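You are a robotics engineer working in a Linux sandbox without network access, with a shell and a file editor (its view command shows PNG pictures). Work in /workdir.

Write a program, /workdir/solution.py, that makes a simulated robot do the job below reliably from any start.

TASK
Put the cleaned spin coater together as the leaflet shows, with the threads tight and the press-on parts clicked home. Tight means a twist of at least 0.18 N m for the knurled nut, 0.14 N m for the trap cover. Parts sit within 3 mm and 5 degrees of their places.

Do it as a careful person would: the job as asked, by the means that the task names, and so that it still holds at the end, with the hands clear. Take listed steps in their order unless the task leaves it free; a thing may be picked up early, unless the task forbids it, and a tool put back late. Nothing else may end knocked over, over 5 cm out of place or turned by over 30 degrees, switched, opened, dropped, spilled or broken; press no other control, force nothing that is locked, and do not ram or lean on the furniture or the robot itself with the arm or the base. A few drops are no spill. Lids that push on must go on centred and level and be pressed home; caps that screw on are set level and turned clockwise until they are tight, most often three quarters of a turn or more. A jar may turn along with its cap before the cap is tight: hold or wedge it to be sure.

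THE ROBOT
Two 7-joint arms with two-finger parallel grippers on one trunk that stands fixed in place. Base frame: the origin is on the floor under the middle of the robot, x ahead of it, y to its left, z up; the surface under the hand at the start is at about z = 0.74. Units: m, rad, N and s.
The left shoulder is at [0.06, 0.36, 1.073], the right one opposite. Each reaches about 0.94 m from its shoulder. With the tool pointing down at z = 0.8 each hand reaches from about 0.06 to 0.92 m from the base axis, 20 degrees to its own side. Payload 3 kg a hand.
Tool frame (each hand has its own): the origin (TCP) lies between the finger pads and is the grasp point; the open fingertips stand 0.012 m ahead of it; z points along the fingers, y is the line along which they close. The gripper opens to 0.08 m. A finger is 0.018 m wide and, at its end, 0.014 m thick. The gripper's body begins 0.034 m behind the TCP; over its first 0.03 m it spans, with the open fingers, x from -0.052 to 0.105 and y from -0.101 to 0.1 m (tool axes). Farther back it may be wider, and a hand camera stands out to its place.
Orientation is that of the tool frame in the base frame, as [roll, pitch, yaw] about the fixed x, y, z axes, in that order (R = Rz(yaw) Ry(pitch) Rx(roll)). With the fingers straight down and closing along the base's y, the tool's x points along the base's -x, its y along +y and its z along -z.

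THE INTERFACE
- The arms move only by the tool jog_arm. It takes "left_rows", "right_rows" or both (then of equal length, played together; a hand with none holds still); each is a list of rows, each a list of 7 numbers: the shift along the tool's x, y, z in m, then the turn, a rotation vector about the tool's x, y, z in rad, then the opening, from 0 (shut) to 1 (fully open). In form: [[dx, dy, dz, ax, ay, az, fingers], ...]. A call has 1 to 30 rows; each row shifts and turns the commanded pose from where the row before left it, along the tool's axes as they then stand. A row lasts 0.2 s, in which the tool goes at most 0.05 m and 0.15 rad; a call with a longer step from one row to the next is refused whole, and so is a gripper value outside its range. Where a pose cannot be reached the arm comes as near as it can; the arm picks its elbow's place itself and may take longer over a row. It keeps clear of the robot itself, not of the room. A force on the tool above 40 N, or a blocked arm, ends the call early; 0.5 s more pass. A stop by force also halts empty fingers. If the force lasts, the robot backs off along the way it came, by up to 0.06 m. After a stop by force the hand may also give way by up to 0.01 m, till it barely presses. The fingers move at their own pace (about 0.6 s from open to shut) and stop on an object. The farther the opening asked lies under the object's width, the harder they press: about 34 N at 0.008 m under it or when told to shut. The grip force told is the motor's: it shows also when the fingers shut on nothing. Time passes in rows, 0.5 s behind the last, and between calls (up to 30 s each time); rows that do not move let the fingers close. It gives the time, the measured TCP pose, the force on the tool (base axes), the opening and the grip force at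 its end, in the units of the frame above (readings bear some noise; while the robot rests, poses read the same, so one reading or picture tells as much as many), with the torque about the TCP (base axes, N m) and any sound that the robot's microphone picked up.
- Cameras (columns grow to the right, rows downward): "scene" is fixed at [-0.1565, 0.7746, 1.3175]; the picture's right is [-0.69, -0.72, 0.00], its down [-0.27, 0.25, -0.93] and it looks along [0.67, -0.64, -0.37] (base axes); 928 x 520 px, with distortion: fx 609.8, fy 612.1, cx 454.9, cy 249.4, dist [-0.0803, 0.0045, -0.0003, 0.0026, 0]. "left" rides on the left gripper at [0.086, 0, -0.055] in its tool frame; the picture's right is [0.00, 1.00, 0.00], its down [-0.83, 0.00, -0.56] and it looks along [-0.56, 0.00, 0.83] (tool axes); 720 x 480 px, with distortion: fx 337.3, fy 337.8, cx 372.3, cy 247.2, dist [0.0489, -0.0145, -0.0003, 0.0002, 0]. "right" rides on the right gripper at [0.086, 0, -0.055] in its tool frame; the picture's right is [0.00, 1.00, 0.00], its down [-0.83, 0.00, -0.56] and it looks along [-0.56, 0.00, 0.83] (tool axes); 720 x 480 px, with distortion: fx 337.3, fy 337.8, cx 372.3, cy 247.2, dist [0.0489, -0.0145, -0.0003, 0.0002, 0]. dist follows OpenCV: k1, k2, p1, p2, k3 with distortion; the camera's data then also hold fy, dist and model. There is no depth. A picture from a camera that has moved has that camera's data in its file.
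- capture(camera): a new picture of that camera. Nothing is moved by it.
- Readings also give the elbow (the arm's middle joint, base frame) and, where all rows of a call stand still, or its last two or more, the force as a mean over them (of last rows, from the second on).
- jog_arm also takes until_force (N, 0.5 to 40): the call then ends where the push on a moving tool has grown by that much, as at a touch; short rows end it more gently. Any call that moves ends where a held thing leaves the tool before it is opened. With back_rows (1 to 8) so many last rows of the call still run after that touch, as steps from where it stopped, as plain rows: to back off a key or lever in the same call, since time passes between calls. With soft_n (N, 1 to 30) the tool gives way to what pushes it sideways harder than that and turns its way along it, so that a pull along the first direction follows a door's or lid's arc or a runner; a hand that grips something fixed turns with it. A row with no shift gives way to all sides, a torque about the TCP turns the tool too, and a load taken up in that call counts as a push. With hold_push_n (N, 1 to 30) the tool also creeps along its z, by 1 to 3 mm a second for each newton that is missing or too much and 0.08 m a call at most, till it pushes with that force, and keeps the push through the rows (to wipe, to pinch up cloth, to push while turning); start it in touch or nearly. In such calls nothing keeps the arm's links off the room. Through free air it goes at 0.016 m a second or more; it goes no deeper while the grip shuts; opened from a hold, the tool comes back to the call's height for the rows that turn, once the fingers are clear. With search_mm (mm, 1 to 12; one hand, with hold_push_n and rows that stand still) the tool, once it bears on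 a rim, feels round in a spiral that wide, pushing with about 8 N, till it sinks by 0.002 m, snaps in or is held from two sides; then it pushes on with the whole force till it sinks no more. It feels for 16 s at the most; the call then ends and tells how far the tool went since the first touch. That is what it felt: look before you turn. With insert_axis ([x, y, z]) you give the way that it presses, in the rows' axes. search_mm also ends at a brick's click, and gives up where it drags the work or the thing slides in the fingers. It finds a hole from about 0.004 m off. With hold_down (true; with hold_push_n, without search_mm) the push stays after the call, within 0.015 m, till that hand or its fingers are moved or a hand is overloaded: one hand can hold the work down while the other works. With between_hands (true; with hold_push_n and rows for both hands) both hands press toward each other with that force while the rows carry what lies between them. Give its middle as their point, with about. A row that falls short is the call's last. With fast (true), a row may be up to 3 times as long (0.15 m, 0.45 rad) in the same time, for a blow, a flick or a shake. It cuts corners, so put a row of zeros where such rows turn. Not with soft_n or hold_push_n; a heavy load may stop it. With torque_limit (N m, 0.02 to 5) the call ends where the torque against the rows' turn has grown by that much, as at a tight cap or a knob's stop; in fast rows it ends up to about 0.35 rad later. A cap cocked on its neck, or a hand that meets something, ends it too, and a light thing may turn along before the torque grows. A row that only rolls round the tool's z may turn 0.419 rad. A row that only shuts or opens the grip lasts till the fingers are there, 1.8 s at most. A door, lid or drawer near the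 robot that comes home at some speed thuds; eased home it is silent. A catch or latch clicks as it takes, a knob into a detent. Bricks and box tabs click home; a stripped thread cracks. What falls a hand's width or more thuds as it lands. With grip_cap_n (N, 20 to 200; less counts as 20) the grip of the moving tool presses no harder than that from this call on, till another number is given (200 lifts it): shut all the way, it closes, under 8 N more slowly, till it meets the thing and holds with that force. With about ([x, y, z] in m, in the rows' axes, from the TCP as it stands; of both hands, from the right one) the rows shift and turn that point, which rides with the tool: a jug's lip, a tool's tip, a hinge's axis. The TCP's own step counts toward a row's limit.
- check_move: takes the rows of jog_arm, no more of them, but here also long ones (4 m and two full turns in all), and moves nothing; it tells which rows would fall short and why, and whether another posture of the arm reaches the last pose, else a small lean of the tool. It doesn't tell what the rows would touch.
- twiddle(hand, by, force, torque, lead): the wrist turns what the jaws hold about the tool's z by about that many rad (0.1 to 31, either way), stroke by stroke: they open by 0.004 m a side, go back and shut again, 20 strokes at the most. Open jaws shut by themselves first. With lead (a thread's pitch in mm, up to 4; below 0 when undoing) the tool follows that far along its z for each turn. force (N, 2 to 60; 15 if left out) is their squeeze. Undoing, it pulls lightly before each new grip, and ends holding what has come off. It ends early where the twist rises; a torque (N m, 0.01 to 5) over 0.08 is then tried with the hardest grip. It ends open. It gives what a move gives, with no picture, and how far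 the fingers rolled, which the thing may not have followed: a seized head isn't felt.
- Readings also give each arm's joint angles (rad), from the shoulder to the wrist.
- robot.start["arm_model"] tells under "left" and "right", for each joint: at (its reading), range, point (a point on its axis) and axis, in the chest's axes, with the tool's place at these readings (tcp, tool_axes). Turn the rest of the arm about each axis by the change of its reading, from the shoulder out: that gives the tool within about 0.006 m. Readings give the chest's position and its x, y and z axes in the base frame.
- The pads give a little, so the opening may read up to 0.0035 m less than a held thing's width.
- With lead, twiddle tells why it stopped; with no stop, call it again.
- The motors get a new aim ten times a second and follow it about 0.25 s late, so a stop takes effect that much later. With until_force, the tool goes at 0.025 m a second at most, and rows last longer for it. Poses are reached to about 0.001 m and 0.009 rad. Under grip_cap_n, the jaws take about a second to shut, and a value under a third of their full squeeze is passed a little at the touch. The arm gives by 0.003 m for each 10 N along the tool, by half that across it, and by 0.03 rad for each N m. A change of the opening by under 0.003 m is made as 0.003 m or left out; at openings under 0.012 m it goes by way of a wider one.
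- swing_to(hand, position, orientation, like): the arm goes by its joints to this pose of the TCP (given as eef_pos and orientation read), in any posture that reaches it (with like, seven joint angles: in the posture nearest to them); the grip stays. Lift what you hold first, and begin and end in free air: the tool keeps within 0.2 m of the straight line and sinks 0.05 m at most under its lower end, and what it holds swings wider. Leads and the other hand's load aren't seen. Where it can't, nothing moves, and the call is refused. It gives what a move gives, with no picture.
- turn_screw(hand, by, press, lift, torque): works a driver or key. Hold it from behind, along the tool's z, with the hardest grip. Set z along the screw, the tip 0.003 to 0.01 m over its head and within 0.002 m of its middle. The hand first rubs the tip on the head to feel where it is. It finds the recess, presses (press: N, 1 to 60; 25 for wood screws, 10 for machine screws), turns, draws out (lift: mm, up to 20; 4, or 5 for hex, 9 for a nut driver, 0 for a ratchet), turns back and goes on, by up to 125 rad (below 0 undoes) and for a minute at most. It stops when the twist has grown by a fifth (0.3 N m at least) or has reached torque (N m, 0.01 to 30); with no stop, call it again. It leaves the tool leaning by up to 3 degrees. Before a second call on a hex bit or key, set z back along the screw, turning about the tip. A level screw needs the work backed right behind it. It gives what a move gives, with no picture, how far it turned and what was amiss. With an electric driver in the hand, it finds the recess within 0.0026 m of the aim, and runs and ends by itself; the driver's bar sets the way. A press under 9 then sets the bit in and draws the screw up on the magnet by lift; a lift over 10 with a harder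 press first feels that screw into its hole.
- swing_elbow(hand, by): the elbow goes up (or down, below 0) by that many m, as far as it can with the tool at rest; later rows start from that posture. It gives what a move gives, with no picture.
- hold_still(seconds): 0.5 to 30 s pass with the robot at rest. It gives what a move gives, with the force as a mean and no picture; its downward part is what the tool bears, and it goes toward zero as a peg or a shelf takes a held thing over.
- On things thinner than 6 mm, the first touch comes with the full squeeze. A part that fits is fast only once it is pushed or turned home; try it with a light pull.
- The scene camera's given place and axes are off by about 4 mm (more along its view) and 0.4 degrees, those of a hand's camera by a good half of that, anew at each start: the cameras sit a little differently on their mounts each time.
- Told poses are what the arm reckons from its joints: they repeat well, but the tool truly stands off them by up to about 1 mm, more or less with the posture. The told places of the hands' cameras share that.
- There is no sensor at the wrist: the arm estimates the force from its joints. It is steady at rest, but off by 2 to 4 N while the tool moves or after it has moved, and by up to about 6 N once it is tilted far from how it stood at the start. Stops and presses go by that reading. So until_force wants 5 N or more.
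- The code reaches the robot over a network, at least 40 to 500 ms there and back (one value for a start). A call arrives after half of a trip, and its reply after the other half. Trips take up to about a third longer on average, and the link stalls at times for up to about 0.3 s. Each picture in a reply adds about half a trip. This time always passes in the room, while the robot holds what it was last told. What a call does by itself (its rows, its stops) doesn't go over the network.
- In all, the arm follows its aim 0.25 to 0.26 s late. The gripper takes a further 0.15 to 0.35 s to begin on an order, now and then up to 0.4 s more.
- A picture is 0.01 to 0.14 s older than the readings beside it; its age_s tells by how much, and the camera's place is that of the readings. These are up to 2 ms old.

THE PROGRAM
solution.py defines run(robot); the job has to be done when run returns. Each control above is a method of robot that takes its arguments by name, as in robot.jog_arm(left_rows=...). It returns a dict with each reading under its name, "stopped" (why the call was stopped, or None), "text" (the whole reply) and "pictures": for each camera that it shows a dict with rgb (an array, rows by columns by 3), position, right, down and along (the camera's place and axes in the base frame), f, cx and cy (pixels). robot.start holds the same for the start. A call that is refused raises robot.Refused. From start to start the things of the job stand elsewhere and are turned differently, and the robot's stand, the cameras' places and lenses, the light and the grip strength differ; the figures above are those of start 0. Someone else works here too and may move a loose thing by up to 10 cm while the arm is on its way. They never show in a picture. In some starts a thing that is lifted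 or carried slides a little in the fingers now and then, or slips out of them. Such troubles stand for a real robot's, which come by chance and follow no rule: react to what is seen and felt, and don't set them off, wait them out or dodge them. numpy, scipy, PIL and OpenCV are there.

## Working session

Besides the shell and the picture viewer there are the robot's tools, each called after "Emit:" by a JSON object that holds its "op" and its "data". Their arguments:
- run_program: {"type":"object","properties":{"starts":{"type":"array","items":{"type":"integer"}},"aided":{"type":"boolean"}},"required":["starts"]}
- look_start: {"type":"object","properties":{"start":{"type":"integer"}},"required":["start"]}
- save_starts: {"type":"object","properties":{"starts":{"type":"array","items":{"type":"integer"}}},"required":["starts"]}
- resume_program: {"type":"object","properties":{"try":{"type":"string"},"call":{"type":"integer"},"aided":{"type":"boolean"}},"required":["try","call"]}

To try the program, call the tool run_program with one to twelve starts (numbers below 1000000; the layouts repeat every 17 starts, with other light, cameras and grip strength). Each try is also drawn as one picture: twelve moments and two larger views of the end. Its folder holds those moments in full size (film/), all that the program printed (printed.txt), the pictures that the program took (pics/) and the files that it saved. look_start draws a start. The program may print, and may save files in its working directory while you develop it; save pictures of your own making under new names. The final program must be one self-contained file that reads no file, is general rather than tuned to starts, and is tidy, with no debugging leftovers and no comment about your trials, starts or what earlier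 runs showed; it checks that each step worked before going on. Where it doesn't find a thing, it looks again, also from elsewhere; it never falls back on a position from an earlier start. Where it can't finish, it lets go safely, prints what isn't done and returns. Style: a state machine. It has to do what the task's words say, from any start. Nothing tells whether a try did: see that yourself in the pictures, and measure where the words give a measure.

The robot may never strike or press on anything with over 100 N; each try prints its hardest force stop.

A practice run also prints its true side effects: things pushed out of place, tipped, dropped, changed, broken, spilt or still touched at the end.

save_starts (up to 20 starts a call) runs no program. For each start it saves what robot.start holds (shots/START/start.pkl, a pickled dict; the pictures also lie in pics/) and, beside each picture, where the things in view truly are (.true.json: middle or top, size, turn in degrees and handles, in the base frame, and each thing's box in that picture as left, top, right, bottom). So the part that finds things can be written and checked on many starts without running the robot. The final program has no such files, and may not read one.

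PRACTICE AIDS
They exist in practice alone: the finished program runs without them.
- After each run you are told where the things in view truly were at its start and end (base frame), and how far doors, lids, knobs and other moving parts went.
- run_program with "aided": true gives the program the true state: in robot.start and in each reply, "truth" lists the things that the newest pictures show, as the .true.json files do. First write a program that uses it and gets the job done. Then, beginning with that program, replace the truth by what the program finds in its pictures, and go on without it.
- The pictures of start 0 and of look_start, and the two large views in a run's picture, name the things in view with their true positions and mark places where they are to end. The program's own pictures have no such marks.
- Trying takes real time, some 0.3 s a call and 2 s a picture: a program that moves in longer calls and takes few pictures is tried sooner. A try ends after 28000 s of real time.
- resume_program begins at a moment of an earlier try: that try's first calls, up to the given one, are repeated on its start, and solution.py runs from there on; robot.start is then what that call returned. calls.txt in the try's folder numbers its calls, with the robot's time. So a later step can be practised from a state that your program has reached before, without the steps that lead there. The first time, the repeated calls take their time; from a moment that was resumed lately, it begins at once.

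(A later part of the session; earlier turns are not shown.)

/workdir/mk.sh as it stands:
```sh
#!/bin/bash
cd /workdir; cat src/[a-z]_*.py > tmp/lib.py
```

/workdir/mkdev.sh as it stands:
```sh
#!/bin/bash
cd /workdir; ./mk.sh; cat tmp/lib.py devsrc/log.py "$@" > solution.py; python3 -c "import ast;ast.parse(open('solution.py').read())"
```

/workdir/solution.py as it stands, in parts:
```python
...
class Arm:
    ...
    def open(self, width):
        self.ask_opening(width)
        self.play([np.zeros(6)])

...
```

```bash
cd /workdir && cat tmp/res.py tmp/lg.sh devsrc/log.py; W=150 tmp/lg.sh 028_start112 '!!NOTE' 1 | head -30
```

```text
# res.py RUN 'regex of state line' [nth] [steps] [extra dev files...] -> builds solution.py that resumes there; prints the call
import sys,re,pickle,base64,subprocess
run,pat=sys.argv[1:3]; nth=int(sys.argv[3]); steps=int(sys.argv[4])
line=[l for l in open(f'runs/{run}/log.txt') if re.match(pat,l)][nth]
call,pic=map(int,re.search(r'call=(\d+) pic=(\d+)',line).groups())
M=pickle.load(open(f'runs/{run}/meta.pkl','rb')); m=M[min(pic,len(M)-1)]
st=pickle.load(open('shots/0/start.pkl','rb'))
S=dict(m=m,mounts={x['hand']:x['mount'] for x in M[:pic+1]},state=line.split()[0],steps=steps,start={k:st[k] for k in('arm_model','chest position','chest axes')})
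m['truth']=None
open('tmp/res_dev.py','w').write('''
import base64 as _b64
def run(robot):
    S = _pickle.loads(_b64.b64decode(%r)); m = S['m']
    for k, v in S['start'].items(): robot.start.setdefault(k, v)
    j = Job(robot); b = j.bench; j.calibrated = True; j.surveys = 1
    b.base = Body(HOUSING + FIXTURES, m['base']); b.surroundings = [Body({'L': LEAFLET, 'S': STAND, 'B': LINER_BOX}[k], p) for k, p in m['surr']]
    b.loose = {k: Body(PARTS[k].solids, p) for k, p in m['loose'].items()}; b.mounted = dict(m['mounted'])
    j.steps = [p for p in j.steps if p.name not in b.mounted][:S['steps']]; j.part = j.steps[0]
    for a in j.arms:
        a.mount = S['mounts'][a.hand]; a.asked = min(a.opening, .08)
        if not j.is_parked(a): j.arm = a
    j.run(State[S['state']])
'''%base64.b64encode(pickle.dumps(S)))
subprocess.run(['./mkdev.sh','tmp/res_dev.py',*sys.argv[5:]]); print(line)
#!/bin/bash
# lg.sh RUN pattern [after] [before] : compact log view
sed 's/deg \[[-0. ]*\]//; s/(\(left\|right\) hand)//; s/; the c.*$//; s/until_force/uf/; s/torque_limit/tl/; s/the torque grew by the amount asked/TQ/; s/  */ /g' runs/$1/log.txt | grep --no-group-separator -E -B${4:-0} -A${3:-0} "$2" | cut -c1-${W:-170}


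# ================= DEV ONLY =================
import time as _time, pickle as _pickle, traceback as _tb, sys as _sys, copy as _copy
np.set_printoptions(suppress=True, precision=1, linewidth=200)
_J = {}
def _L(*a):
    with open('log.txt', 'a') as f: print(*a, file=f)
def _clock():
    return max(a.reading.get('clock', 0) for a in _J['j'].arms)
_settle = settle
def settle(views, bodies, others, spreads, spans=None, pivot=None):
    m, s = _settle(views, bodies, others, spreads, spans, pivot)
    who = _sys._getframe(1).f_code.co_name
    if who not in ('examine', 'find_resting', 'find_leaning', '<listcomp>'):
        p = frame(bodies[0].centre) if pivot is None else pivot
        d = inverse(p) @ m @ p
        n = sum(len(x.points) for x in sights_of(views, [b.moved(m) for b in bodies], others))
        _L('    fit', who, 'd', d[:3, 3] * 1e3, 'deg', np.degrees(turn_vector(d[:3, :3])), 'sup %.2f n %d' % (s, n))
    return m, s
_play = Arm.play
def _p(self, rows, **o):
    h0 = len(self.heard); r = _play(self, rows, **o); j = _J['j']; hd = self.heard[h0:]
    if o or r or hd:
        extra = ''
        if j.hold is not None and j.bench.base is not None:
            extra = 'foot %.1f off %s' % (j.foot, ((j.held.pose - j.bench.goal(j.part))[:2, 3] * 1e3))
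        _L('    play', {k: v for k, v in o.items() if k != 'insert_axis'}, len(rows), extra, 'F', self.told('ft_force'), 'Mz %.2f' % self.told('torque')[2],
           'op %.1f' % (self.opening * 1e3), hd, (r or '')[:90].replace('stopped in ', '').replace('the force on the tool changed by as much as was asked', 'TOUCH'), '%.1f' % j.unscrewed if 'torque_limit' in o else '')
    return r
Arm.play = _p
_call = Arm.call
def _cl(self, control, **a):
    _J['calls'] = _J.get('calls', 0) + 1
    return _call(self, control, **a)
Arm.call = _cl
_fr = find_fallen
def find_fallen(views, part, spot, others, span):
    b, m = _fr(views, part, spot, others, span)
    if b is not None and (_J.get('state') == 'seek' or m > .15): _L('    rest', part.name, b.centre * 1e3, 'tilt %.0f like %.2f' % (np.degrees(angle_between(b.pose[:3, 2], UP)), m))
    return b, m
_check = Arm.check
def _c(self, stopped, goal):
    e = np.linalg.norm((self.pose - goal)[:3, 3]); a = np.linalg.norm(turn_vector(self.pose[:3, :3].T @ goal[:3, :3]))
    if e > .003 or a > .02: _L('    MOVE ERR %.1f mm %.0f mrad' % (e * 1e3, a * 1e3), _sys._getframe(1).f_code.co_name, self.told('joint angles'), self.reading['text'][:400].replace('\n', ' ') if e > .008 else '')
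    _check(self, stopped, goal)
Arm.check = _c
_swing = Arm.swing
def _sw(self, goal, posture):
    t = _clock(); q = self.told('joint angles'); h0 = len(self.heard)
    try: _swing(self, goal, posture)
    finally:
        d = np.abs(self.told('joint angles') - posture).max()
        if d > .3 or self.heard[h0:]: _L('    swing', 'dt %.1f dq %.1f off %.2f' % (_clock() - t, np.abs(q - posture).max(), d), q, self.told('joint angles'), posture, self.heard[h0:])
Arm.swing = _sw
_nt = Job.note
def _n2(self, s):
    _L('  !!NOTE', self.part.name if self.steps else '', _J['state'], s); return _nt(self, s)
Job.note = _n2
_look = Arm.look
def _lk(self):
    v = _look(self); j = _J['j']; _J['pics'] = _J.get('pics', 0) + 1
    _J.setdefault('meta', []).append(dict(n=_J['pics'], state=_J['state'], part=j.part.name if j.steps else None, tool=self.pose, opening=self.opening, hand=self.hand, mount=self.mount.copy(),
        hold=j.hold, base=j.bench.base and j.bench.base.pose, mounted=_copy.deepcopy(j.bench.mounted), loose={k: b.pose for k, b in j.bench.loose.items()}, truth=self.reading.get('truth'), surr=[({id(LEAFLET): 'L', id(STAND): 'S', id(LINER_BOX): 'B'}[id(b.solids)], b.pose) for b in j.bench.surroundings]))
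    tr = self.reading.get('truth')
    if tr and j.steps and _J['state'] not in ('survey', 'calibrate', 'seek'):
        tr = tr['things'] if isinstance(tr, dict) else tr
        t = [x for x in tr if x['name'] == {'lid': 'coater lid'}.get(j.part.name, j.part.name)]
        if t and j.hold is not None:
            sk = j.held; c = carry(sk.pose, (lambda q: (q.min(0) + q.max(0)) / 2)(Body(sk.solids, np.eye(4)).skin))
            _L('    truth-held', (np.array(t[0]['centre']) - c) * 1e3, 'tilt', t[0].get('tilt'))
    return v
Arm.look = _lk
def _wrap(name):
    f = getattr(Job, name)
    def g(self):
        _J['j'] = self; _J['state'] = name; t = _time.time()
        _L('%s %s t=%.0f call=%d pic=%d' % (name.upper(), self.part.name if self.steps else '', _clock(), _J.get('calls', 0), _J.get('pics', 0)))
        try: r = f(self)
        except (Setback, self.robot.Refused) as e: raise
        except Exception: _L(_tb.format_exc()); _pickle.dump(_J.get('meta'), open('meta.pkl', 'wb')); raise
        if name == 'choose' and r is State.APPROACH:
            p = self.plan; _L('    plan', p.arm.hand, 'tilt %.0f' % np.degrees(np.arcsin(p.pick.poses[0][2, 0])), 'room %.1f' % (p.pick.room * 1e3), self.part.name, 'final', p.target and p.target.final, 'q', p.pick.posture, 'cpu %.0f' % (_time.time() - t))
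        if name in ('grasp', 'take'): _L('    hold', self.hold[:3, 3] * 1e3, 'op %.1f' % (self.arm.opening * 1e3), 'gf', self.arm.told('gripper_force'))
        if name == 'choose' and r is State.SHOVE: _L('    shove', self.push.arm.hand, self.push.shift * 1e3, 'op', self.push.opening * 1e3, 'room %.1f' % (self.push.way.room * 1e3))
        if name == 'offer': _L('    meet', self.way.poses[0][:3, 3] * 1e3, self.way.poses[0][:3, 2] * 10, self.handover.pick.poses[0][:3, 2] * 10, 'final', self.handover.target.final, 'cpu %.0f' % (_time.time() - t))
        if name == 'bring': _L('    room %.1f' % (self.way.room * 1e3), 'q', self.arm.told('joint angles'), 'planned', self.way.posture)
        if name == 'inspect' and self.bench.mounted:
            k = list(self.bench.mounted)[-1]; _L('    mounted', k, (self.bench.mounted[k] - PARTS[k].home)[:3, 3] * 1e3, '%.1f' % np.degrees(heading(self.bench.mounted[k])) if PARTS[k].offsets else '')
        if name == 'calibrate':
            for a in self.arms: _L('    mount', a.hand, a.mount[:3, 3] * 1e3, turn_vector(a.mount[:3, :3]) * 1e3)
        if name == 'find':
            import resource; _L('    rss', resource.getrusage(0).ru_maxrss // 1024, 'cpu %.0f' % _time.process_time())
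            _L('    missing', [p.name for p in self.steps if p.name not in self.bench.loose], len(self.bench.surroundings), 'base', self.bench.base.pose[:3, 3] * 1e3, '%.1f' % np.degrees(heading(self.bench.base.pose)))
        if name in ('finish', 'recover', 'choose'): _pickle.dump(_J.get('meta'), open('meta.pkl', 'wb'))
        return r
    setattr(Job, name, g)
for _s in State:
    if _s is not State.DONE: _wrap(_s.name.lower())
_pr = Arm.press
def _prs(self, force, depth):
    pl = self.play
    def play(rows, **o):
        r = pl(rows, **o); _L('      press', np.array(rows[0][:3]) * 1e3, 'z %.1f' % (self.pose[2, 3] * 1e3), 'F', self.told('ft_force'), self.heard); return r
    self.play = play
    try: _pr(self, force, depth)
    finally: del self.play
Arm.press = _prs
 !!NOTE catch bowl grasp stopped in row 4 : the held thing left the tool
RECOVER catch bowl t=257 call=145 pic=36
 !!NOTE catch bowl bring stopped : the held thing left the tool
RECOVER catch bowl t=424 call=244 pic=62
 !!NOTE catch bowl choose there is no way to take it
RECOVER catch bowl t=600 call=357 pic=90
 !!NOTE catch bowl choose there is no way to take it
RECOVER catch bowl t=753 call=442 pic=113
 !!NOTE catch bowl choose there is no way to take it
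RECOVER catch bowl t=909 call=529 pic=136
 !!NOTE catch bowl choose there is no way to take it
RECOVER catch bowl t=1062 call=616 pic=159
 !!NOTE catch bowl choose there is no way to take it
RECOVER catch bowl t=1209 call=701 pic=182
```

```bash
cd /workdir && grep -n -A1 '^RECOVER' runs/028_start112/log.txt | head -8; python tmp/res.py 028_start112 'SURVEY' 2 3
```

```text
22:RECOVER catch bowl t=257 call=145 pic=36
23-    play {'until_force': 25} 2  F [ 1.4 -0.6 -2.1] Mz 0.01 op 12.1   
--
51:RECOVER catch bowl t=424 call=244 pic=62
52-    play {'until_force': 25} 3  F [ 1.1  0.5 -1.8] Mz 0.01 op 12.1   
--
75:RECOVER catch bowl t=600 call=357 pic=90
76-    play {'until_force': 25} 2  F [ 0.8  1.  -0.9] Mz 0.05 op 79.6   
SURVEY catch bowl t=429 call=247 pic=62
```

Emit:
{"op": "resume_program", "data": {"try": "028_start112", "call": 247, "aided": true}}

```text
start 112: the program ran to its end; ended at 872 s after 269 calls; force stops 0; side effects: none; picture: runs/029_start112/film.png
truly, at the start (base frame, m): coater base middle [0.585, 0.091, 0.842], turned -90.0 degrees; catch bowl middle [0.511, 0.316, 0.761], turned -177.0 degrees; spindle guard middle [0.388, -0.035, 0.746], turned 171.0 degrees; fragment adapter middle [0.754, 0.036, 0.745], turned 98.0 degrees; splash ring middle [0.899, 0.376, 0.759], turned -78.0 degrees; coater lid middle [0.447, 0.532, 0.753], turned 61.0 degrees; post sleeve middle [0.612, -0.234, 0.769], turned 48.0 degrees; dispense arm middle [0.569, 0.523, 0.748], turned -64.0 degrees; syringe filter middle [0.586, -0.153, 0.762], turned -158.0 degrees; bronze element middle [0.456, -0.456, 0.752], turned -77.0 degrees; waste jar middle [0.539, -0.26, 0.765], turned -3.0 degrees; medium chuck middle [0.686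, -0.331, 0.751], turned 151.0 degrees; small chuck middle [0.571, -0.352, 0.751], turned -66.0 degrees; large chuck middle [0.4, 0.123, 0.751], turned -127.0 degrees; knurled nut middle [0.472, -0.236, 0.748], turned -40.0 degrees; resist syringe middle [0.508, -0.128, 0.751], turned -35.0 degrees
truly, at the end (base frame, m): coater base middle [0.585, 0.091, 0.842], turned -90.0 degrees; catch bowl middle [0.585, 0.149, 0.824], turned 38.0 degrees; spindle guard middle [0.585, 0.15, 0.821], turned 35.0 degrees; fragment adapter middle [0.754, 0.036, 0.745], turned 98.0 degrees; splash ring middle [0.899, 0.376, 0.759], turned -78.0 degrees; coater lid middle [0.447, 0.532, 0.753], turned 61.0 degrees; post sleeve middle [0.612, -0.234, 0.769], turned 48.0 degrees; dispense arm middle [0.569, 0.523, 0.748], turned -64.0 degrees; syringe filter middle [0.586, -0.153, 0.762], turned -158.0 degrees; bronze element middle [0.456, -0.456, 0.752], turned -77.0 degrees; waste jar middle [0.539, -0.26, 0.765], turned -3.0 degrees; medium chuck middle [0.686, -0.331, 0.751], turned 151.0 degrees; small chuck middle [0.571, -0.352, 0.751], turned -66.0 degrees; large chuck middle [0.585, 0.149, 0.847], turned -97.0 degrees; knurled nut middle [0.472, -0.236, 0.748], turned -40.0 degrees; resist syringe middle [0.508, -0.128, 0.751], turned -35.0 degrees
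spindle guard: something is in the fingers' way
The spin coater is put together.
```

```bash
cd /workdir && W=190 tmp/lg.sh 029_start112 '.' | head -90
```

```text
SURVEY catch bowl t=429 call=0 pic=0
 fit refit_base d [-0.2 0.2 0.8] sup 0.67 n 13028
FIND catch bowl t=518 call=69 pic=18
 rest catch bowl [730.4 171.5 793.5] tilt 33 like 0.68
 rest catch bowl [730.4 171.5 793.6] tilt 33 like 0.68
 rest catch bowl [730.4 171.5 793.6] tilt 33 like 0.68
 rss 322 cpu 119
 missing ['catch bowl'] 3 base [584.9 90.7 740.8] -89.9
SEEK catch bowl t=518 call=69 pic=18
 rest catch bowl [730.4 171.2 792.7] tilt 33 like 0.64
SEEK catch bowl t=570 call=85 pic=23
CHOOSE catch bowl t=570 call=85 pic=23
 plan left tilt -16 room 7.0 catch bowl final True q [ 0.3 1.1 0. 0.9 0. 1.5 -2.5] cpu 1
APPROACH catch bowl t=570 call=85 pic=23
 fit refit d [ 0. -0.1 0. ] deg [0. 0. 0.7] sup 0.72 n 506
 fit refit d [ 0.1 -0.1 0. ] deg [ 0. 0. -1.4] sup 0.54 n 273
GRASP catch bowl t=593 call=90 pic=24
 play {'uf': 8.0} 7 F [1.6 1.4 0.4] Mz 0.13 op 53.7 
 fit refit d [-0. -0.1 -0.1] deg [ 0. 0. -0.2] sup 0.67 n 906
 fit refit d [ 0.3 -0.9 0. ] deg [ 0. 0. -0.4] sup 0.58 n 356
 hold [-6.2 0.7 20.2] op 42.7 gf 44.9
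BRING catch bowl t=601 call=96 pic=26
 truth-held [-0.1 -0.4 -0.7] tilt 0
 fit has_slid d [ 0. -0.6 0.2] sup 0.35 n 356
 fit has_slid d [-0. -0.3 1.4] sup 0.30 n 363
 fit has_slid d [ 0.5 -0.2 0. ] sup 0.26 n 361
 fit has_slid d [-0. -0.3 1.3] deg [-0. -0.1 -0. ] sup 0.31 n 363
 fit refit_base d [ 0.3 -0.7 0.1] sup 0.66 n 253
 room 6.0 q [0.3 0.5 0. 1.8 0.2 1.1 0.5] planned [0.3 0.5 0. 1.8 0.2 1.1 0.5]
INSERT catch bowl t=610 call=101 pic=27
 play {'uf': 8} 13 foot 63.3 off [-0.1 1.3] F [ 1.2 1.3 -0.1] Mz 0.04 op 42.7 row 12 : TOUCH; the 
RELEASE catch bowl t=618 call=105 pic=27
INSPECT catch bowl t=621 call=107 pic=27
 fit refit_base d [-0.1 0.1 0.5] sup 0.68 n 527
 fit refit d [ 0.3 -1.7 0. ] sup 0.59 n 426
 mounted catch bowl [ 0.4 0.3 -0.5] 
CHOOSE catch bowl t=621 call=108 pic=28
 plan left tilt 0 room 7.0 spindle guard final True q [ 0.9 0.4 -0. 2.3 -0. 0.4 -0.2] cpu 0
APPROACH spindle guard t=621 call=108 pic=28
 fit refit d [-0.6 -1.1 0. ] sup 0.83 n 271
GRASP spindle guard t=628 call=112 pic=29
 play {'uf': 8.0} 7 F [0.7 0.9 1. ] Mz 0.09 op 61.6 row 7 : TOUCH
 !!NOTE spindle guard grasp something is in the fingers' way
RECOVER spindle guard t=631 call=114 pic=29
 play {'uf': 25} 3 F [-0.1 -0.6 -1.8] Mz 0.08 op 61.6 
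SURVEY spindle guard t=634 call=116 pic=29
 fit refit_base d [-0.3 0.4 1.1] sup 0.68 n 12587
FIND spindle guard t=719 call=185 pic=47
 rest spindle guard [448.4 -32.1 747. ] tilt 0 like 0.83
 rest spindle guard [856.6 36.8 766. ] tilt 90 like 0.31
 rest spindle guard [489.6 9.4 829. ] tilt 90 like 0.23
 rest spindle guard [489.4 83.3 828.9] tilt 90 like 0.27
 rest spindle guard [508.7 -26.5 809. ] tilt 180 like 0.15
 rss 333 cpu 191
 missing ['spindle guard'] 3 base [584.8 90.5 741.1] -90.0
SEEK spindle guard t=719 call=185 pic=47
 rest spindle guard [448.6 -31.8 746.4] tilt 0 like 0.79
SEEK spindle guard t=781 call=209 pic=52
CHOOSE spindle guard t=781 call=209 pic=52
 plan right tilt 8 room 7.0 spindle guard final True q [ 0.7 0.3 -0. 2.5 -0.1 0.2 -2.9] cpu 1
APPROACH spindle guard t=781 call=209 pic=52
 fit refit d [ 0. -0.2 0. ] sup 0.85 n 269
 fit refit d [0.4 0.6 0. ] sup 0.66 n 252
GRASP spindle guard t=798 call=215 pic=53
 play {'uf': 8.0} 7 F [-1.2 1.2 2.6] Mz 0.22 op 62.0 
 fit refit d [-0.1 -0. -0.3] sup 0.84 n 320
 fit refit d [ 0. -1.3 0. ] sup 0.82 n 42
 hold [-3. 0.5 14.8] op 50.2 gf 44.9
BRING spindle guard t=806 call=221 pic=55
 truth-held [ 0.7 -0.3 0. ] tilt 0
 fit has_slid d [-0. -0.7 -0.7] sup 0.52 n 179
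 fit has_slid d [-0.2 -1.1 -0.8] deg [ 0. 0.1 -0. ] sup 0.63 n 180
 fit has_slid d [-0.6 -1.1 -0.3] sup 0.63 n 182
 fit has_slid d [-0.2 -1.1 -0.9] deg [ 0. 0.4 -0. ] sup 0.63 n 180
 room 7.0 q [ 0.8 1. -0. 1. -0. 1.3 -0.4] planned [ 0.8 1. -0. 1. -0. 1.3 -0.4]
BRING spindle guard t=815 call=226 pic=56
 truth-held [-0. 0.4 -1. ] tilt 1
 fit has_slid d [-0. 0.2 -0.3] sup 0.63 n 177
 fit has_slid d [-0.2 0.2 -0.1] deg [-0. 0.1 -0. ] sup 0.65 n 178
 fit has_slid d [-0.5 0.2 0.1] sup 0.65 n 179
 fit has_slid d [-0.2 0.2 -0.2] deg [-0. 0.3 -0. ] sup 0.64 n 177
 fit refit_base d [ 0.3 1.2 -0. ] deg [ 0. 0. -0.2] sup 0.65 n 727
 room 7.0 q [ 0.8 1. -0. 1. -0. 1.3 -0.4] planned [ 0.8 1. -0. 1. -0. 1.3 -0.4]
INSERT spindle guard t=818 call=229 pic=57
 play {'uf': 8} 9 foot 75.9 off [ 0.4 -0.1] F [ 0.6 0.3 -0.2] Mz 0.03 op 50.2 row 9 : TOUCH; the 
RELEASE spindle guard t=825 call=233 pic=57
INSPECT spindle guard t=828 call=235 pic=57
 fit refit_base d [-0. -0.2 -0. ] deg [0. 0. 0.2] sup 0.64 n 484
 fit refit d [-0.2 0.4 0. ] sup 0.65 n 259
 mounted spindle guard [-0.4 0.3 0. ] 
```

```bash
cd /workdir && ./mkdev.sh && rm -rf src_ctx11 && cp -r src src_ctx11 && python -c "import ast;ast.parse(open('solution.py').read())"
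```

```text
(no output)
```

Emit:
{"op": "run_program", "data": {"starts": [115,117,118,104,107,108,109,113]}}

```text
start 115: the program ran to its end; ended at 1770 s after 977 calls; force stops 0; side effects: none; picture: runs/030_start115/film.png
truly, at the start (base frame, m): coater base middle [0.424, -0.096, 0.842], turned -177.0 degrees; catch bowl middle [0.449, 0.126, 0.761], turned -108.0 degrees; spindle guard middle [0.572, -0.464, 0.746], turned 157.0 degrees; fragment adapter middle [0.805, -0.023, 0.745], turned -14.0 degrees; splash ring middle [0.765, 0.14, 0.759], turned -118.0 degrees; coater lid middle [0.421, 0.314, 0.753], turned -30.0 degrees; post sleeve middle [0.583, -0.538, 0.769], turned 85.0 degrees; dispense arm middle [0.667, 0.414, 0.748], turned -65.0 degrees; syringe filter middle [0.73, -0.012, 0.762], turned 66.0 degrees; bronze element middle [0.651, -0.337, 0.752], turned 163.0 degrees; waste jar middle [0.759, -0.545, 0.765], turned 45.0 degrees; medium chuck middle [0.506, -0.341, 0.751], turned 119.0 degrees; small chuck middle [0.466, -0.424, 0.751], turned 173.0 degrees; large chuck middle [0.662, -0.2, 0.751], turned -111.0 degrees; knurled nut middle [0.41, -0.429, 0.748], turned -112.0 degrees; resist syringe middle [0.571, -0.59, 0.751], turned -13.0 degrees
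truly, at the end (base frame, m): coater base middle [0.424, -0.096, 0.842], turned -177.0 degrees; catch bowl middle [0.483, -0.093, 0.824], turned -125.0 degrees; splash ring middle [0.482, -0.093, 0.857], turned -134.0 degrees; coater lid middle [0.482, -0.093, 0.884], turned -67.0 degrees; post sleeve middle [0.377, -0.099, 0.882], turned 149.0 degrees; dispense arm middle [0.43, -0.096, 0.919], turned -177.0 degrees; syringe filter middle [0.482, -0.093, 0.923], turned 18.0 degrees; waste jar middle [0.313, -0.09, 0.828], turned 163.0 degrees; medium chuck middle [0.381, -0.161, 0.814], turned 155.0 degrees; small chuck middle [0.374, -0.039, 0.814], turned -54.0 degrees; knurled nut middle [0.377, -0.099, 0.935], turned 38.0 degrees; resist syringe middle [0.482, -0.093, 0.974], turned -130.0 degrees; syringe head middle [0.482, -0.093, 1.014], turned 11.0 degrees; trap cover middle [0.317, -0.16, 0.824], turned -5.0 degrees; vent cap middle [0.313, -0.09, 0.853], turned 39.0 degrees; speed knob middle [0.311, -0.036, 0.814], turned 111.0 degrees
medium chuck: stopped in row 4 (right hand): the held thing left the tool; the commanded pose is now the measured one
resist syringe: stopped (right hand): the held thing left the tool; the commanded pose is now the measured one
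The spin coater is put together.

start 117: the program ran to its end; ended at 1469 s after 1097 calls; force stops 0; side effects: none; picture: runs/030_start117/film.png
truly, at the start (base frame, m): coater base middle [0.463, 0.091, 0.842], turned 5.0 degrees; catch bowl middle [0.555, 0.281, 0.761], turned -90.0 degrees; spindle guard middle [0.59, -0.26, 0.746], turned -146.0 degrees; fragment adapter middle [0.667, -0.132, 0.745], turned 9.0 degrees; splash ring middle [0.798, 0.288, 0.759], turned -93.0 degrees; coater lid middle [0.468, 0.438, 0.753], turned -44.0 degrees; post sleeve middle [0.66, -0.303, 0.769], turned -52.0 degrees; dispense arm middle [0.693, 0.447, 0.748], turned 8.0 degrees; syringe filter middle [0.848, 0.057, 0.762], turned 72.0 degrees; bronze element middle [0.601, -0.057, 0.752], turned -143.0 degrees; waste jar middle [0.563, -0.397, 0.765], turned 4.0 degrees; medium chuck middle [0.7, -0.453, 0.751], turned -102.0 degrees; small chuck middle [0.483, -0.156, 0.751], turned 110.0 degrees; large chuck middle [0.764, -0.019, 0.751], turned -109.0 degrees; knurled nut middle [0.416, -0.097, 0.748], turned 158.0 degrees; resist syringe middle [0.512, -0.095, 0.751], turned -8.0 degrees
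truly, at the end (base frame, m): coater base middle [0.463, 0.091, 0.842], turned 5.0 degrees; catch bowl middle [0.405, 0.087, 0.824], turned -145.0 degrees; splash ring middle [0.405, 0.088, 0.857], turned -127.0 degrees; coater lid middle [0.404, 0.088, 0.884], turned -99.0 degrees; post sleeve middle [0.51, 0.096, 0.882], turned -17.0 degrees; dispense arm middle [0.457, 0.092, 0.919], turned 3.0 degrees; waste jar middle [0.573, 0.09, 0.828], turned 50.0 degrees; resist syringe middle [0.405, 0.088, 0.974], turned 166.0 degrees; syringe head middle [0.405, 0.088, 1.015], turned -170.0 degrees; trap cover middle [0.568, 0.159, 0.824], turned -120.0 degrees
The spin coater is put together.

start 118: the program ran to its end; ended at 1722 s after 1199 calls; force stops 0; side effects: none; picture: runs/030_start118/film.png
truly, at the start (base frame, m): coater base middle [0.43, 0.042, 0.842], turned 15.0 degrees; catch bowl middle [0.479, 0.322, 0.761], turned 87.0 degrees; spindle guard middle [0.54, -0.139, 0.746], turned 29.0 degrees; fragment adapter middle [0.667, -0.164, 0.745], turned -100.0 degrees; splash ring middle [0.888, 0.172, 0.759], turned 104.0 degrees; coater lid middle [0.666, 0.438, 0.753], turned -56.0 degrees; post sleeve middle [0.692, -0.437, 0.769], turned 103.0 degrees; dispense arm middle [0.523, 0.486, 0.748], turned -97.0 degrees; syringe filter middle [0.763, 0.129, 0.762], turned -43.0 degrees; bronze element middle [0.438, -0.165, 0.752], turned 58.0 degrees; waste jar middle [0.343, -0.13, 0.765], turned 123.0 degrees; medium chuck middle [0.675, -0.278, 0.751], turned -76.0 degrees; small chuck middle [0.708, 0.024, 0.751], turned 16.0 degrees; large chuck middle [0.567, -0.355, 0.751], turned 4.0 degrees; knurled nut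 middle [0.408, -0.334, 0.748], turned -57.0 degrees; resist syringe middle [0.748, -0.04, 0.751], turned -40.0 degrees
truly, at the end (base frame, m): coater base middle [0.43, 0.042, 0.842], turned 16.0 degrees; catch bowl middle [0.373, 0.027, 0.824], turned 23.0 degrees; splash ring middle [0.373, 0.027, 0.857], turned 120.0 degrees; coater lid middle [0.372, 0.028, 0.884], turned -91.0 degrees; post sleeve middle [0.474, 0.055, 0.882], turned 151.0 degrees; dispense arm middle [0.424, 0.042, 0.919], turned 15.0 degrees; syringe filter middle [0.373, 0.028, 0.923], turned 12.0 degrees; waste jar middle [0.538, 0.061, 0.828], turned 149.0 degrees; medium chuck middle [0.458, 0.115, 0.814], turned -19.0 degrees; small chuck middle [0.491, -0.003, 0.814], turned 101.0 degrees; knurled nut middle [0.475, 0.055, 0.935], turned 28.0 degrees; resist syringe middle [0.373, 0.028, 0.974], turned -96.0 degrees; syringe head middle [0.373, 0.028, 1.015], turned 162.0 degrees; trap cover middle [0.52, 0.128, 0.824], turned 53.0 degrees; vent cap middle [0.538, 0.061, 0.853], turned 27.0 degrees; speed knob middle [0.553, 0.008, 0.814], turned 115.0 degrees
The spin coater is put together.

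start 104: the program ran to its end; ended at 1534 s after 928 calls; force stops 0; side effects: none; picture: runs/030_start104/film.png
truly, at the start (base frame, m): coater base middle [0.597, 0.159, 0.842], turned -94.0 degrees; catch bowl middle [0.577, 0.428, 0.761], turned -126.0 degrees; spindle guard middle [0.445, -0.064, 0.746], turned 63.0 degrees; fragment adapter middle [0.391, 0.161, 0.745], turned 59.0 degrees; splash ring middle [0.855, 0.271, 0.759], turned 45.0 degrees; coater lid middle [0.528, 0.63, 0.753], turned 158.0 degrees; post sleeve middle [0.655, -0.23, 0.769], turned -13.0 degrees; dispense arm middle [0.718, 0.528, 0.748], turned 105.0 degrees; syringe filter middle [0.672, -0.066, 0.762], turned -59.0 degrees; bronze element middle [0.729, 0.009, 0.752], turned -117.0 degrees; waste jar middle [0.648, -0.133, 0.765], turned -30.0 degrees; medium chuck middle [0.682, -0.412, 0.751], turned -172.0 degrees; small chuck middle [0.462, -0.307, 0.751], turned 51.0 degrees; large chuck middle [0.373, -0.246, 0.751], turned -125.0 degrees; knurled nut middle [0.512, -0.117, 0.748], turned -74.0 degrees; resist syringe middle [0.528, -0.204, 0.751], turned -18.0 degrees
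truly, at the end (base frame, m): coater base middle [0.597, 0.159, 0.842], turned -94.0 degrees; catch bowl middle [0.601, 0.217, 0.824], turned -99.0 degrees; splash ring middle [0.601, 0.217, 0.857], turned 42.0 degrees; coater lid middle [0.6, 0.217, 0.884], turned 112.0 degrees; post sleeve middle [0.594, 0.112, 0.882], turned 89.0 degrees; dispense arm middle [0.597, 0.164, 0.919], turned -94.0 degrees; syringe filter middle [0.601, 0.217, 0.923], turned -104.0 degrees; waste jar middle [0.576, 0.05, 0.828], turned 46.0 degrees; medium chuck middle [0.655, 0.107, 0.814], turned -36.0 degrees; small chuck middle [0.534, 0.117, 0.814], turned -113.0 degrees; knurled nut middle [0.593, 0.112, 0.935], turned -116.0 degrees; resist syringe middle [0.601, 0.217, 0.974], turned 46.0 degrees; syringe head middle [0.601, 0.217, 1.015], turned 129.0 degrees; trap cover middle [0.646, 0.045, 0.824], turned 160.0 degrees; vent cap middle [0.576, 0.05, 0.853], turned -92.0 degrees; speed knob middle [0.523, 0.054, 0.814], turned 28.0 degrees
catch bowl: it is not where it was seen
large chuck: stopped in row 4 (left hand): the held thing left the tool; the commanded pose is now the measured one
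The spin coater is put together.

start 107: the program ran to its end; ended at 1839 s after 1232 calls; force stops 0; side effects: none; picture: runs/030_start107/film.png
truly, at the start (base frame, m): coater base middle [0.538, 0.104, 0.842], turned 175.0 degrees; catch bowl middle [0.46, 0.333, 0.761], turned -50.0 degrees; spindle guard middle [0.52, -0.047, 0.746], turned -166.0 degrees; fragment adapter middle [0.331, -0.109, 0.745], turned -146.0 degrees; splash ring middle [0.84, 0.296, 0.759], turned 159.0 degrees; coater lid middle [0.405, 0.522, 0.753], turned -112.0 degrees; post sleeve middle [0.776, -0.333, 0.769], turned -151.0 degrees; dispense arm middle [0.671, 0.321, 0.748], turned 61.0 degrees; syringe filter middle [0.574, -0.284, 0.762], turned 9.0 degrees; bronze element middle [0.791, -0.262, 0.752], turned 150.0 degrees; waste jar middle [0.693, -0.208, 0.765], turned -99.0 degrees; medium chuck middle [0.624, -0.204, 0.751], turned 168.0 degrees; small chuck middle [0.485, -0.181, 0.751], turned 172.0 degrees; large chuck middle [0.554, -0.182, 0.751], turned 101.0 degrees; knurled nut middle [0.477, -0.409, 0.748], turned 167.0 degrees; resist syringe middle [0.562, -0.358, 0.751], turned 16.0 degrees
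truly, at the end (base frame, m): coater base middle [0.537, 0.104, 0.842], turned 175.0 degrees; catch bowl middle [0.596, 0.098, 0.824], turned -85.0 degrees; splash ring middle [0.596, 0.098, 0.857], turned 132.0 degrees; coater lid middle [0.595, 0.097, 0.884], turned -155.0 degrees; dispense arm middle [0.543, 0.103, 0.919], turned 174.0 degrees; waste jar middle [0.429, 0.124, 0.828], turned -5.0 degrees; medium chuck middle [0.485, 0.046, 0.814], turned -169.0 degrees; small chuck middle [0.496, 0.167, 0.814], turned 160.0 degrees; syringe head middle [0.595, 0.098, 1.014], turned 60.0 degrees; trap cover middle [0.423, 0.055, 0.824], turned -127.0 degrees; vent cap middle [0.429, 0.124, 0.853], turned -168.0 degrees; speed knob middle [0.433, 0.179, 0.814], turned 175.0 degrees; lamp bezel middle [0.56, -0.755, 0.748], turned -90.0 degrees
catch bowl: it is not where it was seen
The spin coater is put together.

start 108: the program ran to its end; ended at 1443 s after 883 calls; force stops 0; side effects: none; picture: runs/030_start108/film.png
truly, at the start (base frame, m): coater base middle [0.584, 0.164, 0.842], turned 28.0 degrees; catch bowl middle [0.642, 0.439, 0.761], turned -147.0 degrees; spindle guard middle [0.748, -0.065, 0.746], turned 17.0 degrees; fragment adapter middle [0.849, 0.185, 0.745], turned -82.0 degrees; splash ring middle [0.916, 0.396, 0.759], turned -113.0 degrees; coater lid middle [0.522, 0.625, 0.753], turned 111.0 degrees; post sleeve middle [0.806, -0.352, 0.769], turned 108.0 degrees; dispense arm middle [0.748, 0.6, 0.748], turned 156.0 degrees; syringe filter middle [0.63, -0.021, 0.762], turned 124.0 degrees; bronze element middle [0.785, 0.056, 0.752], turned 4.0 degrees; waste jar middle [0.857, 0.082, 0.765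], turned -17.0 degrees; medium chuck middle [0.694, -0.327, 0.751], turned 83.0 degrees; small chuck middle [0.645, -0.165, 0.751], turned -175.0 degrees; large chuck middle [0.409, -0.023, 0.751], turned -92.0 degrees; knurled nut middle [0.566, -0.046, 0.748], turned -14.0 degrees; resist syringe middle [0.636, -0.254, 0.751], turned 143.0 degrees
truly, at the end (base frame, m): coater base middle [0.584, 0.164, 0.842], turned 28.0 degrees; catch bowl middle [0.532, 0.138, 0.824], turned 152.0 degrees; splash ring middle [0.532, 0.138, 0.857], turned -13.0 degrees; coater lid middle [0.532, 0.137, 0.884], turned 60.0 degrees; post sleeve middle [0.626, 0.185, 0.882], turned 155.0 degrees; dispense arm middle [0.579, 0.162, 0.919], turned 28.0 degrees; syringe filter middle [0.532, 0.137, 0.923], turned 40.0 degrees; waste jar middle [0.687, 0.205, 0.828], turned 72.0 degrees; medium chuck middle [0.596, 0.241, 0.814], turned -118.0 degrees; small chuck middle [0.654, 0.133, 0.814], turned -66.0 degrees; knurled nut middle [0.625, 0.186, 0.935], turned 25.0 degrees; resist syringe middle [0.532, 0.137, 0.974], turned -42.0 degrees; syringe head middle [0.532, 0.137, 1.015], turned 11.0 degrees; trap cover middle [0.654, 0.267, 0.824], turned -130.0 degrees; speed knob middle [0.712, 0.158, 0.814], turned -24.0 degrees
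syringe filter: it does not go in
The spin coater is put together.

start 109: the program ran to its end; ended at 1660 s after 1076 calls; force stops 0; side effects: none; picture: runs/030_start109/film.png
truly, at the start (base frame, m): coater base middle [0.436, 0.096, 0.842], turned -174.0 degrees; catch bowl middle [0.518, 0.363, 0.761], turned 95.0 degrees; spindle guard middle [0.504, -0.283, 0.746], turned -87.0 degrees; fragment adapter middle [0.767, -0.141, 0.745], turned -9.0 degrees; splash ring middle [0.711, 0.196, 0.759], turned -158.0 degrees; coater lid middle [0.714, 0.423, 0.753], turned -15.0 degrees; post sleeve middle [0.434, -0.398, 0.769], turned 28.0 degrees; dispense arm middle [0.371, 0.366, 0.748], turned 86.0 degrees; syringe filter middle [0.685, -0.429, 0.762], turned 100.0 degrees; bronze element middle [0.331, -0.111, 0.752], turned -19.0 degrees; waste jar middle [0.381, -0.3, 0.765], turned -88.0 degrees; medium chuck middle [0.47, -0.185, 0.751], turned 12.0 degrees; small chuck middle [0.821, -0.43, 0.751], turned 118.0 degrees; large chuck middle [0.615, -0.361, 0.751], turned -69.0 degrees; knurled nut middle [0.684, -0.364, 0.748], turned 114.0 degrees; resist syringe middle [0.557, -0.065, 0.751], turned -25.0 degrees
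truly, at the end (base frame, m): coater base middle [0.436, 0.096, 0.842], turned -174.0 degrees; catch bowl middle [0.494, 0.101, 0.824], turned 61.0 degrees; splash ring middle [0.494, 0.102, 0.857], turned -174.0 degrees; coater lid middle [0.494, 0.101, 0.884], turned -57.0 degrees; post sleeve middle [0.389, 0.091, 0.882], turned 89.0 degrees; dispense arm middle [0.441, 0.096, 0.919], turned -174.0 degrees; syringe filter middle [0.493, 0.101, 0.923], turned 86.0 degrees; waste jar middle [0.325, 0.096, 0.828], turned 175.0 degrees; medium chuck middle [0.395, 0.029, 0.814], turned 38.0 degrees; knurled nut middle [0.389, 0.091, 0.935], turned 7.0 degrees; resist syringe middle [0.493, 0.101, 0.974], turned 25.0 degrees; syringe head middle [0.493, 0.101, 1.015], turned 35.0 degrees; trap cover middle [0.332, 0.027, 0.824], turned 132.0 degrees; vent cap middle [0.325, 0.096, 0.853], turned 35.0 degrees
lid: stopped (left hand): the held thing left the tool; the commanded pose is now the measured one
waste jar: it is not where it was seen
knurled nut: stopped (right hand): the held thing left the tool; the commanded pose is now the measured one
The spin coater is put together.

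start 113: the program ran to its end; ended at 1697 s after 1122 calls; force stops 0; side effects: none; picture: runs/030_start113/film.png
truly, at the start (base frame, m): coater base middle [0.585, 0.141, 0.842], turned -90.0 degrees; catch bowl middle [0.546, 0.393, 0.761], turned -81.0 degrees; spindle guard middle [0.37, 0.104, 0.746], turned -80.0 degrees; fragment adapter middle [0.626, -0.108, 0.745], turned -95.0 degrees; splash ring middle [0.762, 0.381, 0.759], turned 176.0 degrees; coater lid middle [0.538, 0.565, 0.753], turned 173.0 degrees; post sleeve middle [0.493, -0.177, 0.769], turned 111.0 degrees; dispense arm middle [0.79, 0.526, 0.748], turned -160.0 degrees; syringe filter middle [0.652, -0.297, 0.762], turned 44.0 degrees; bronze element middle [0.622, -0.241, 0.752], turned -87.0 degrees; waste jar middle [0.455, -0.266, 0.765], turned -114.0 degrees; medium chuck middle [0.77, -0.037, 0.751], turned -29.0 degrees; small chuck middle [0.549, -0.428, 0.751], turned 171.0 degrees; large chuck middle [0.56, -0.225, 0.751], turned -55.0 degrees; knurled nut middle [0.545, -0.061, 0.748], turned 78.0 degrees; resist syringe middle [0.707, -0.402, 0.751], turned 141.0 degrees
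truly, at the end (base frame, m): coater base middle [0.585, 0.141, 0.842], turned -90.0 degrees; catch bowl middle [0.586, 0.199, 0.824], turned -41.0 degrees; splash ring middle [0.585, 0.199, 0.857], turned 174.0 degrees; coater lid middle [0.585, 0.199, 0.884], turned 133.0 degrees; post sleeve middle [0.585, 0.094, 0.882], turned -170.0 degrees; dispense arm middle [0.586, 0.146, 0.919], turned -91.0 degrees; syringe filter middle [0.586, 0.199, 0.923], turned 103.0 degrees; waste jar middle [0.573, 0.031, 0.828], turned -45.0 degrees; medium chuck middle [0.647, 0.094, 0.814], turned 83.0 degrees; small chuck middle [0.525, 0.094, 0.814], turned -169.0 degrees; knurled nut middle [0.585, 0.094, 0.935], turned 88.0 degrees; resist syringe middle [0.586, 0.199, 0.974], turned 159.0 degrees; syringe head middle [0.587, 0.199, 1.015], turned -97.0 degrees; trap cover middle [0.643, 0.031, 0.824], turned -73.0 degrees; vent cap middle [0.573, 0.031, 0.853], turned 33.0 degrees; speed knob middle [0.519, 0.031, 0.814], turned -11.0 degrees
catch bowl: stopped in row 4 (left hand): the held thing left the tool; the commanded pose is now the measured one
catch bowl: stopped in row 4 (left hand): the held thing left the tool; the commanded pose is now the measured one
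splash ring: stopped in row 6 (left hand): the held thing left the tool; the commanded pose is now the measured one
syringe filter: it sits off its place
The spin coater is put together.
```

```bash
cd /workdir; ls runs/030_start113 runs/030_start113/film | head -40; ls tmp/*.py | tr '\n' ' '; for s in 115 117 118 104 107 108 109 113; do echo "== $s"; W=150 tmp/lg.sh 030_start$s '!!NOTE|MOVE ERR|crack|thud'; done
```

```text
runs/030_start113:
calls.txt
film
film.png
log.txt
meta.pkl
pics
printed.txt
solution.py

runs/030_start113/film:
00_0s.png
01_35s.png
02_95s.png
03_137s.png
04_259s.png
05_379s.png
06_601s.png
07_836s.png
08_1029s.png
09_1209s.png
10_1495s.png
11_1697s.png
tmp/ba.py tmp/base_explore.py tmp/cam.py tmp/coll.py tmp/crop.py tmp/d0.py tmp/dev.py tmp/drops.py tmp/e1.py tmp/e2.py tmp/e3.py tmp/e80.py tmp/e81.py tmp/ed.py tmp/exp1.py tmp/f1.py tmp/f2.py tmp/f3.py tmp/f4.py tmp/f5.py tmp/f6.py tmp/f7.py tmp/flip.py tmp/g1.py tmp/g2.py tmp/g3.py tmp/g4.py tmp/h1.py tmp/h2.py tmp/k1.py tmp/k2.py tmp/k3.py tmp/k4.py tmp/k5.py tmp/k6.py tmp/k7.py tmp/l1.py tmp/l2.py tmp/l3.py tmp/l4.py tmp/l5.py tmp/lib.py tmp/m1.py tmp/m2.py tmp/m3.py tmp/map.py tmp/meas.py tmp/mkl.py tmp/mkl2.py tmp/mont.py tmp/o1.py tmp/o2.py tmp/o3.py tmp/o4.py tmp/o5.py tmp/o6.py tmp/o7.py tmp/o8.py tmp/p1.py tmp/p2.py tmp/p3.py tmp/p4.py tmp/q1.py tmp/q2.py tmp/q3.py tmp/res.py tmp/res_dev.py tmp/rp.py tmp/run1.py tmp/s1.py tmp/s2.py tmp/s3.py tmp/sheet.py tmp/slid.py tmp/slid2.py tmp/slips.py tmp/t1.py tmp/t2.py tmp/tr.py tmp/truth.py tmp/tt.py tmp/v.py tmp/w.py == 115
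 !!NOTE medium chuck grasp stopped in row 4 : the held thing left the tool
 MOVE ERR 117.0 mm 639 mrad swing [-0.2 0.5 -0. 2.1 -0.1 0.7 -0.3] clock: 1515.4 left_eef_pos: [0.3393, 0.5867, 1.0776] left_orientation: [-3.14, -0.0
 !!NOTE resist syringe bring stopped : the held thing left the tool
== 117
== 118
== 104
 !!NOTE catch bowl approach it is not where it was seen
 !!NOTE large chuck grasp stopped in row 4 : the held thing left the tool
== 107
 !!NOTE catch bowl approach it is not where it was seen
== 108
 !!NOTE syringe filter insert it does not go in
 MOVE ERR 7.0 mm 0 mrad move [ 0.4 0. 0.1 2.3 -0.1 0.7 -2.1] 
== 109
 MOVE ERR 128.8 mm 169 mrad swing [ 0. 0.6 0. 1.9 0. 0.7 -0.4] clock: 398.2 left_eef_pos: [0.6973, 0.3298, 0.8586] left_orientation: [-3.136, 0.016, 2
 !!NOTE lid bring stopped : the held thing left the tool
 !!NOTE waste jar approach it is not where it was seen
 MOVE ERR 93.9 mm 450 mrad swing [ 0.3 0.4 0. 2. 0. 0.7 -1. ] clock: 1184.9 left_eef_pos: [0.3388, 0.5813, 1.0793] left_orientation: [3.136, 0.002, 3.
 swing dt 2.7 dq 1.9 off 1.26 [-0. 0.6 0. 1.9 -0. 0.6 -0.4] [ 0.3 0.4 0. 2. 0. 0.7 -1. ] [ 1. 0.1 0. 2.1 -0. 0.9 -2.3] thud
 !!NOTE knurled nut bring stopped : the held thing left the tool
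== 113
 !!NOTE catch bowl grasp stopped in row 4 : the held thing left the tool
 !!NOTE catch bowl grasp stopped in row 4 : the held thing left the tool
 play {} 6 foot 240.3 off [176.5 181.8] F [2.5 1. 0.2] Mz -0.14 op 0.0 thud row 6 : the held thing left the tool
 !!NOTE splash ring bring stopped in row 6 : the held thing left the tool
 !!NOTE syringe filter inspect it sits off its place
```

```bash
cd /workdir && for s in 115 117 118 104 107 108 109 113; do echo "== $s"; W=110 tmp/lg.sh 030_start$s ' mounted ' | awk '{printf "%s;", $0}' | sed 's/ mounted //g; s/[a-z]* \([a-z]*\) \[/\1[/g'; echo; grep -c snap runs/030_start$s/log.txt; done
```

```text
== 115
bowl[-0.5 -0.8 -0.6] ;guard[-0.5 -0.7 -0.4] ;chuck[-0.4 -0.6 -0.2] ;adapter[-0.8 -0.4 -0.1] ;ring[-0.6 0.3 -0. ] ;lid [ 0. 0. -0.2] ;knob[-0.1 -0.5 0. ] ;jar[-0.6 -0.1 -0.2] ;element[-0.9 -0.8 -0.7] ;cap[0.2 0.5 0.1] ;cover[-0.2 -0.4 4. ] ;chuck[-0.3 0. -0.2] ;chuck[-0.4 -0.3 -0.2] ;sleeve[ 0.2 0.4 -0.2] ;arm[ 0.4 0.4 -0.3] 0.1;nut[-1.2 -0.1 7.5] ;filter[-2.6 0.1 -0.2] ;syringe[-0.5 1.8 -0.4] ;head[0.5 0.6 0. ] ;
13
== 117
bowl[-0.3 0.4 -0.3] ;guard[ 0.5 0.9 -0.8] ;chuck[ 0.1 0.7 -0.2] ;adapter[ 0.2 0.7 -0.2] ;ring[-0.6 0.9 -0.1] ;lid [-0.7 -0. -0.2] ;knob[ 0.5 -0.5 -0.2] ;jar[ 0.4 0.3 -0.2] ;element[0. 0.1 0. ] ;cap[-0. -0.1 0.1] ;cover[ 0.4 -0.1 4.3] ;chuck[-0.2 0.4 -0.3] ;chuck[ 0.1 -0. 0. ] ;sleeve[ 0.4 0.7 -0.4] ;arm[0.9 0.3 0. ] -0.4;nut[ 0.6 -0.1 7.4] ;filter[-0.8 1.5 0.2] ;syringe[-0.3 1.5 -0.3] ;head[-0.2 1.9 -0.1] ;
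15
== 118
bowl[ 0.4 -0.1 -0.4] ;guard[-0.3 0.4 -0.3] ;chuck[ 0.4 0.4 -0.2] ;adapter[ 0.5 0.2 -0.1] ;ring[-0.5 -0.5 -0.5] ;lid [-1.1 -0.4 -0.4] ;knob[ 0. -0.2 0.3] ;jar[ 0.2 -0.1 0.2] ;element[ 0.8 -1. -0.1] ;cap[-0.1 0.6 0.1] ;cover[-0.2 -0.1 4. ] ;chuck[0.2 0.2 0. ] ;chuck[-0.1 0.5 -0. ] ;sleeve[-0.5 0.4 -0.1] ;arm[ 0.3 -0.2 0.3] -0.2;nut[-0.5 0. 7.9] ;filter[0.3 2.1 0.2] ;syringe[0.5 1.8 0.7] ;head[ 0.2 0. -0.5] ;
15
== 104
bowl[-0. 1. -0.3] ;guard[ 0.3 0.2 -0.6] ;chuck[ 0.5 -0.4 -0.1] ;adapter[ 0.1 1.3 -0.5] ;ring[ 0.4 1.5 -0.2] ;lid [ 0.7 -0.4 -0.5] ;knob[ 0.2 0.4 -0.4] ;jar[ 0.1 0.4 -0.3] ;element[-1.3 0. 0. ] ;cap[ 0.3 -0.1 -0.3] ;cover[0. 0.1 4.4] ;chuck[-0.1 1.2 -0.1] ;chuck[-0.6 -1.5 -0.8] ;sleeve[ 0.6 0.6 -0.2] ;arm[ 0.7 0.1 -0.2] 0.2;nut[-0. 0.3 7.5] ;filter[ 2.1 1.1 -0.4] ;syringe[ 0.8 -0.1 0.5] ;head[ 0. 0.7 -0.5] ;
15
== 107
bowl[-0.6 -0.4 -0.3] ;guard[-0.2 -0.1 -0.4] ;chuck[-0.4 -0.4 -0. ] ;adapter[-0.1 0.2 0.1] ;ring[-0.6 0.1 0.2] ;lid [ 0.1 0.2 -0.1] ;knob[-0.8 1. -0.6] ;jar[ 0.5 0.4 -0.1] ;element[ 0.1 -0.9 -0.4] ;cap[ 0.5 0.8 -0. ] ;cover[ 0.1 -0.2 4.5] ;chuck[ 0. 0.4 -0.2] ;chuck[ 0.2 0. -0.3] ;sleeve[-0.5 0.1 -0. ] ;arm[ 0.5 -0.3 0.1] 0.4;nut[0.2 0.5 7.5] ;filter[-1. 1. 0.2] ;syringe[ 0.5 -0.7 -0.1] ;head[0.6 0.8 0.2] ;
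14
== 108
bowl[-0.9 -0.6 -0.4] ;guard[-0.2 -0.6 -0.3] ;chuck[-0.5 -0.2 0. ] ;adapter[ 1. -0.8 -0.2] ;ring[ 0.7 1.3 -0.5] ;lid [ 0.1 0.6 -0.3] ;knob[ 0.4 1.2 -0.4] ;jar[ 0.9 -0.4 -0.2] ;element[ 0.7 -0.7 -0.2] ;cap[ 0.9 -0.3 -0.4] ;cover[0.7 0.6 4.1] ;chuck[ 0.5 0.6 -0.7] ;chuck[ 0.5 0.6 -0.7] ;chuck[ 0.8 0.7 -0.4] ;sleeve[ 0.3 -0.8 -0. ] ;arm[-0.6 -0.3 -0.4] -0.1;nut[-0.4 -0. 7.9] ;filter[-0.8 -0.8 -0.2] ;syringe[-0.9 1. -0.5] ;head[-0.4 0. 0. ] ;
14
== 109
bowl[-0.2 0.6 -0.2] ;guard[-0. 0.3 -0.6] ;chuck[-0.2 -0. 0.1] ;adapter[ 0. -0.2 -0.1] ;ring[-1.1 -0.1 0.1] ;lid [-0.3 0. 0. ] ;knob[ 0. -0.3 0.1] ;jar[-0.8 -0.1 -0.1] ;element[ 0. 1.5 -0.2] ;cap[-0. 0.7 0. ] ;cover[-0.5 -0.6 3.4] ;chuck[-0.3 -0.5 -0.3] ;chuck[-0.3 -1. -0.2] ;sleeve[-0.1 0.4 -0.2] ;arm[-0.9 0.3 -0. ] 0.2;nut[0.8 0. 7.7] ;filter[-1.4 -0.3 0. ] ;syringe[2.1 0.6 0.2] ;head[ 0.1 0.2 -0. ] ;
14
== 113
bowl[ 1.1 0.6 -0.1] ;guard[ 0.5 1. -0.6] ;chuck[ 0.6 0.7 -0.3] ;adapter[ 1.1 0.9 -0.4] ;ring[-0.3 1.3 -0.1] ;lid [-0.2 0.4 -0.3] ;knob[ 0.3 0.4 -0.3] ;jar[ 0.1 0.5 -0.3] ;element[-1.1 0.7 0. ] ;cap[ 0.1 -0. -0. ] ;cover[0.2 0. 4.2] ;chuck[-0. 0.7 -0.3] ;chuck[-0.3 -0.7 -0.5] ;sleeve[-0.1 0.5 -0.2] ;arm[ 0.7 0.3 -0.1] 0.2;nut[0.8 0.2 7.5] ;nut[0.8 0.2 0. ] ;filter[-2. 2. 0.1] ;syringe[ 0.5 2.2 -0.3] ;head[ 0.2 2.8 -0.1] ;
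15
```

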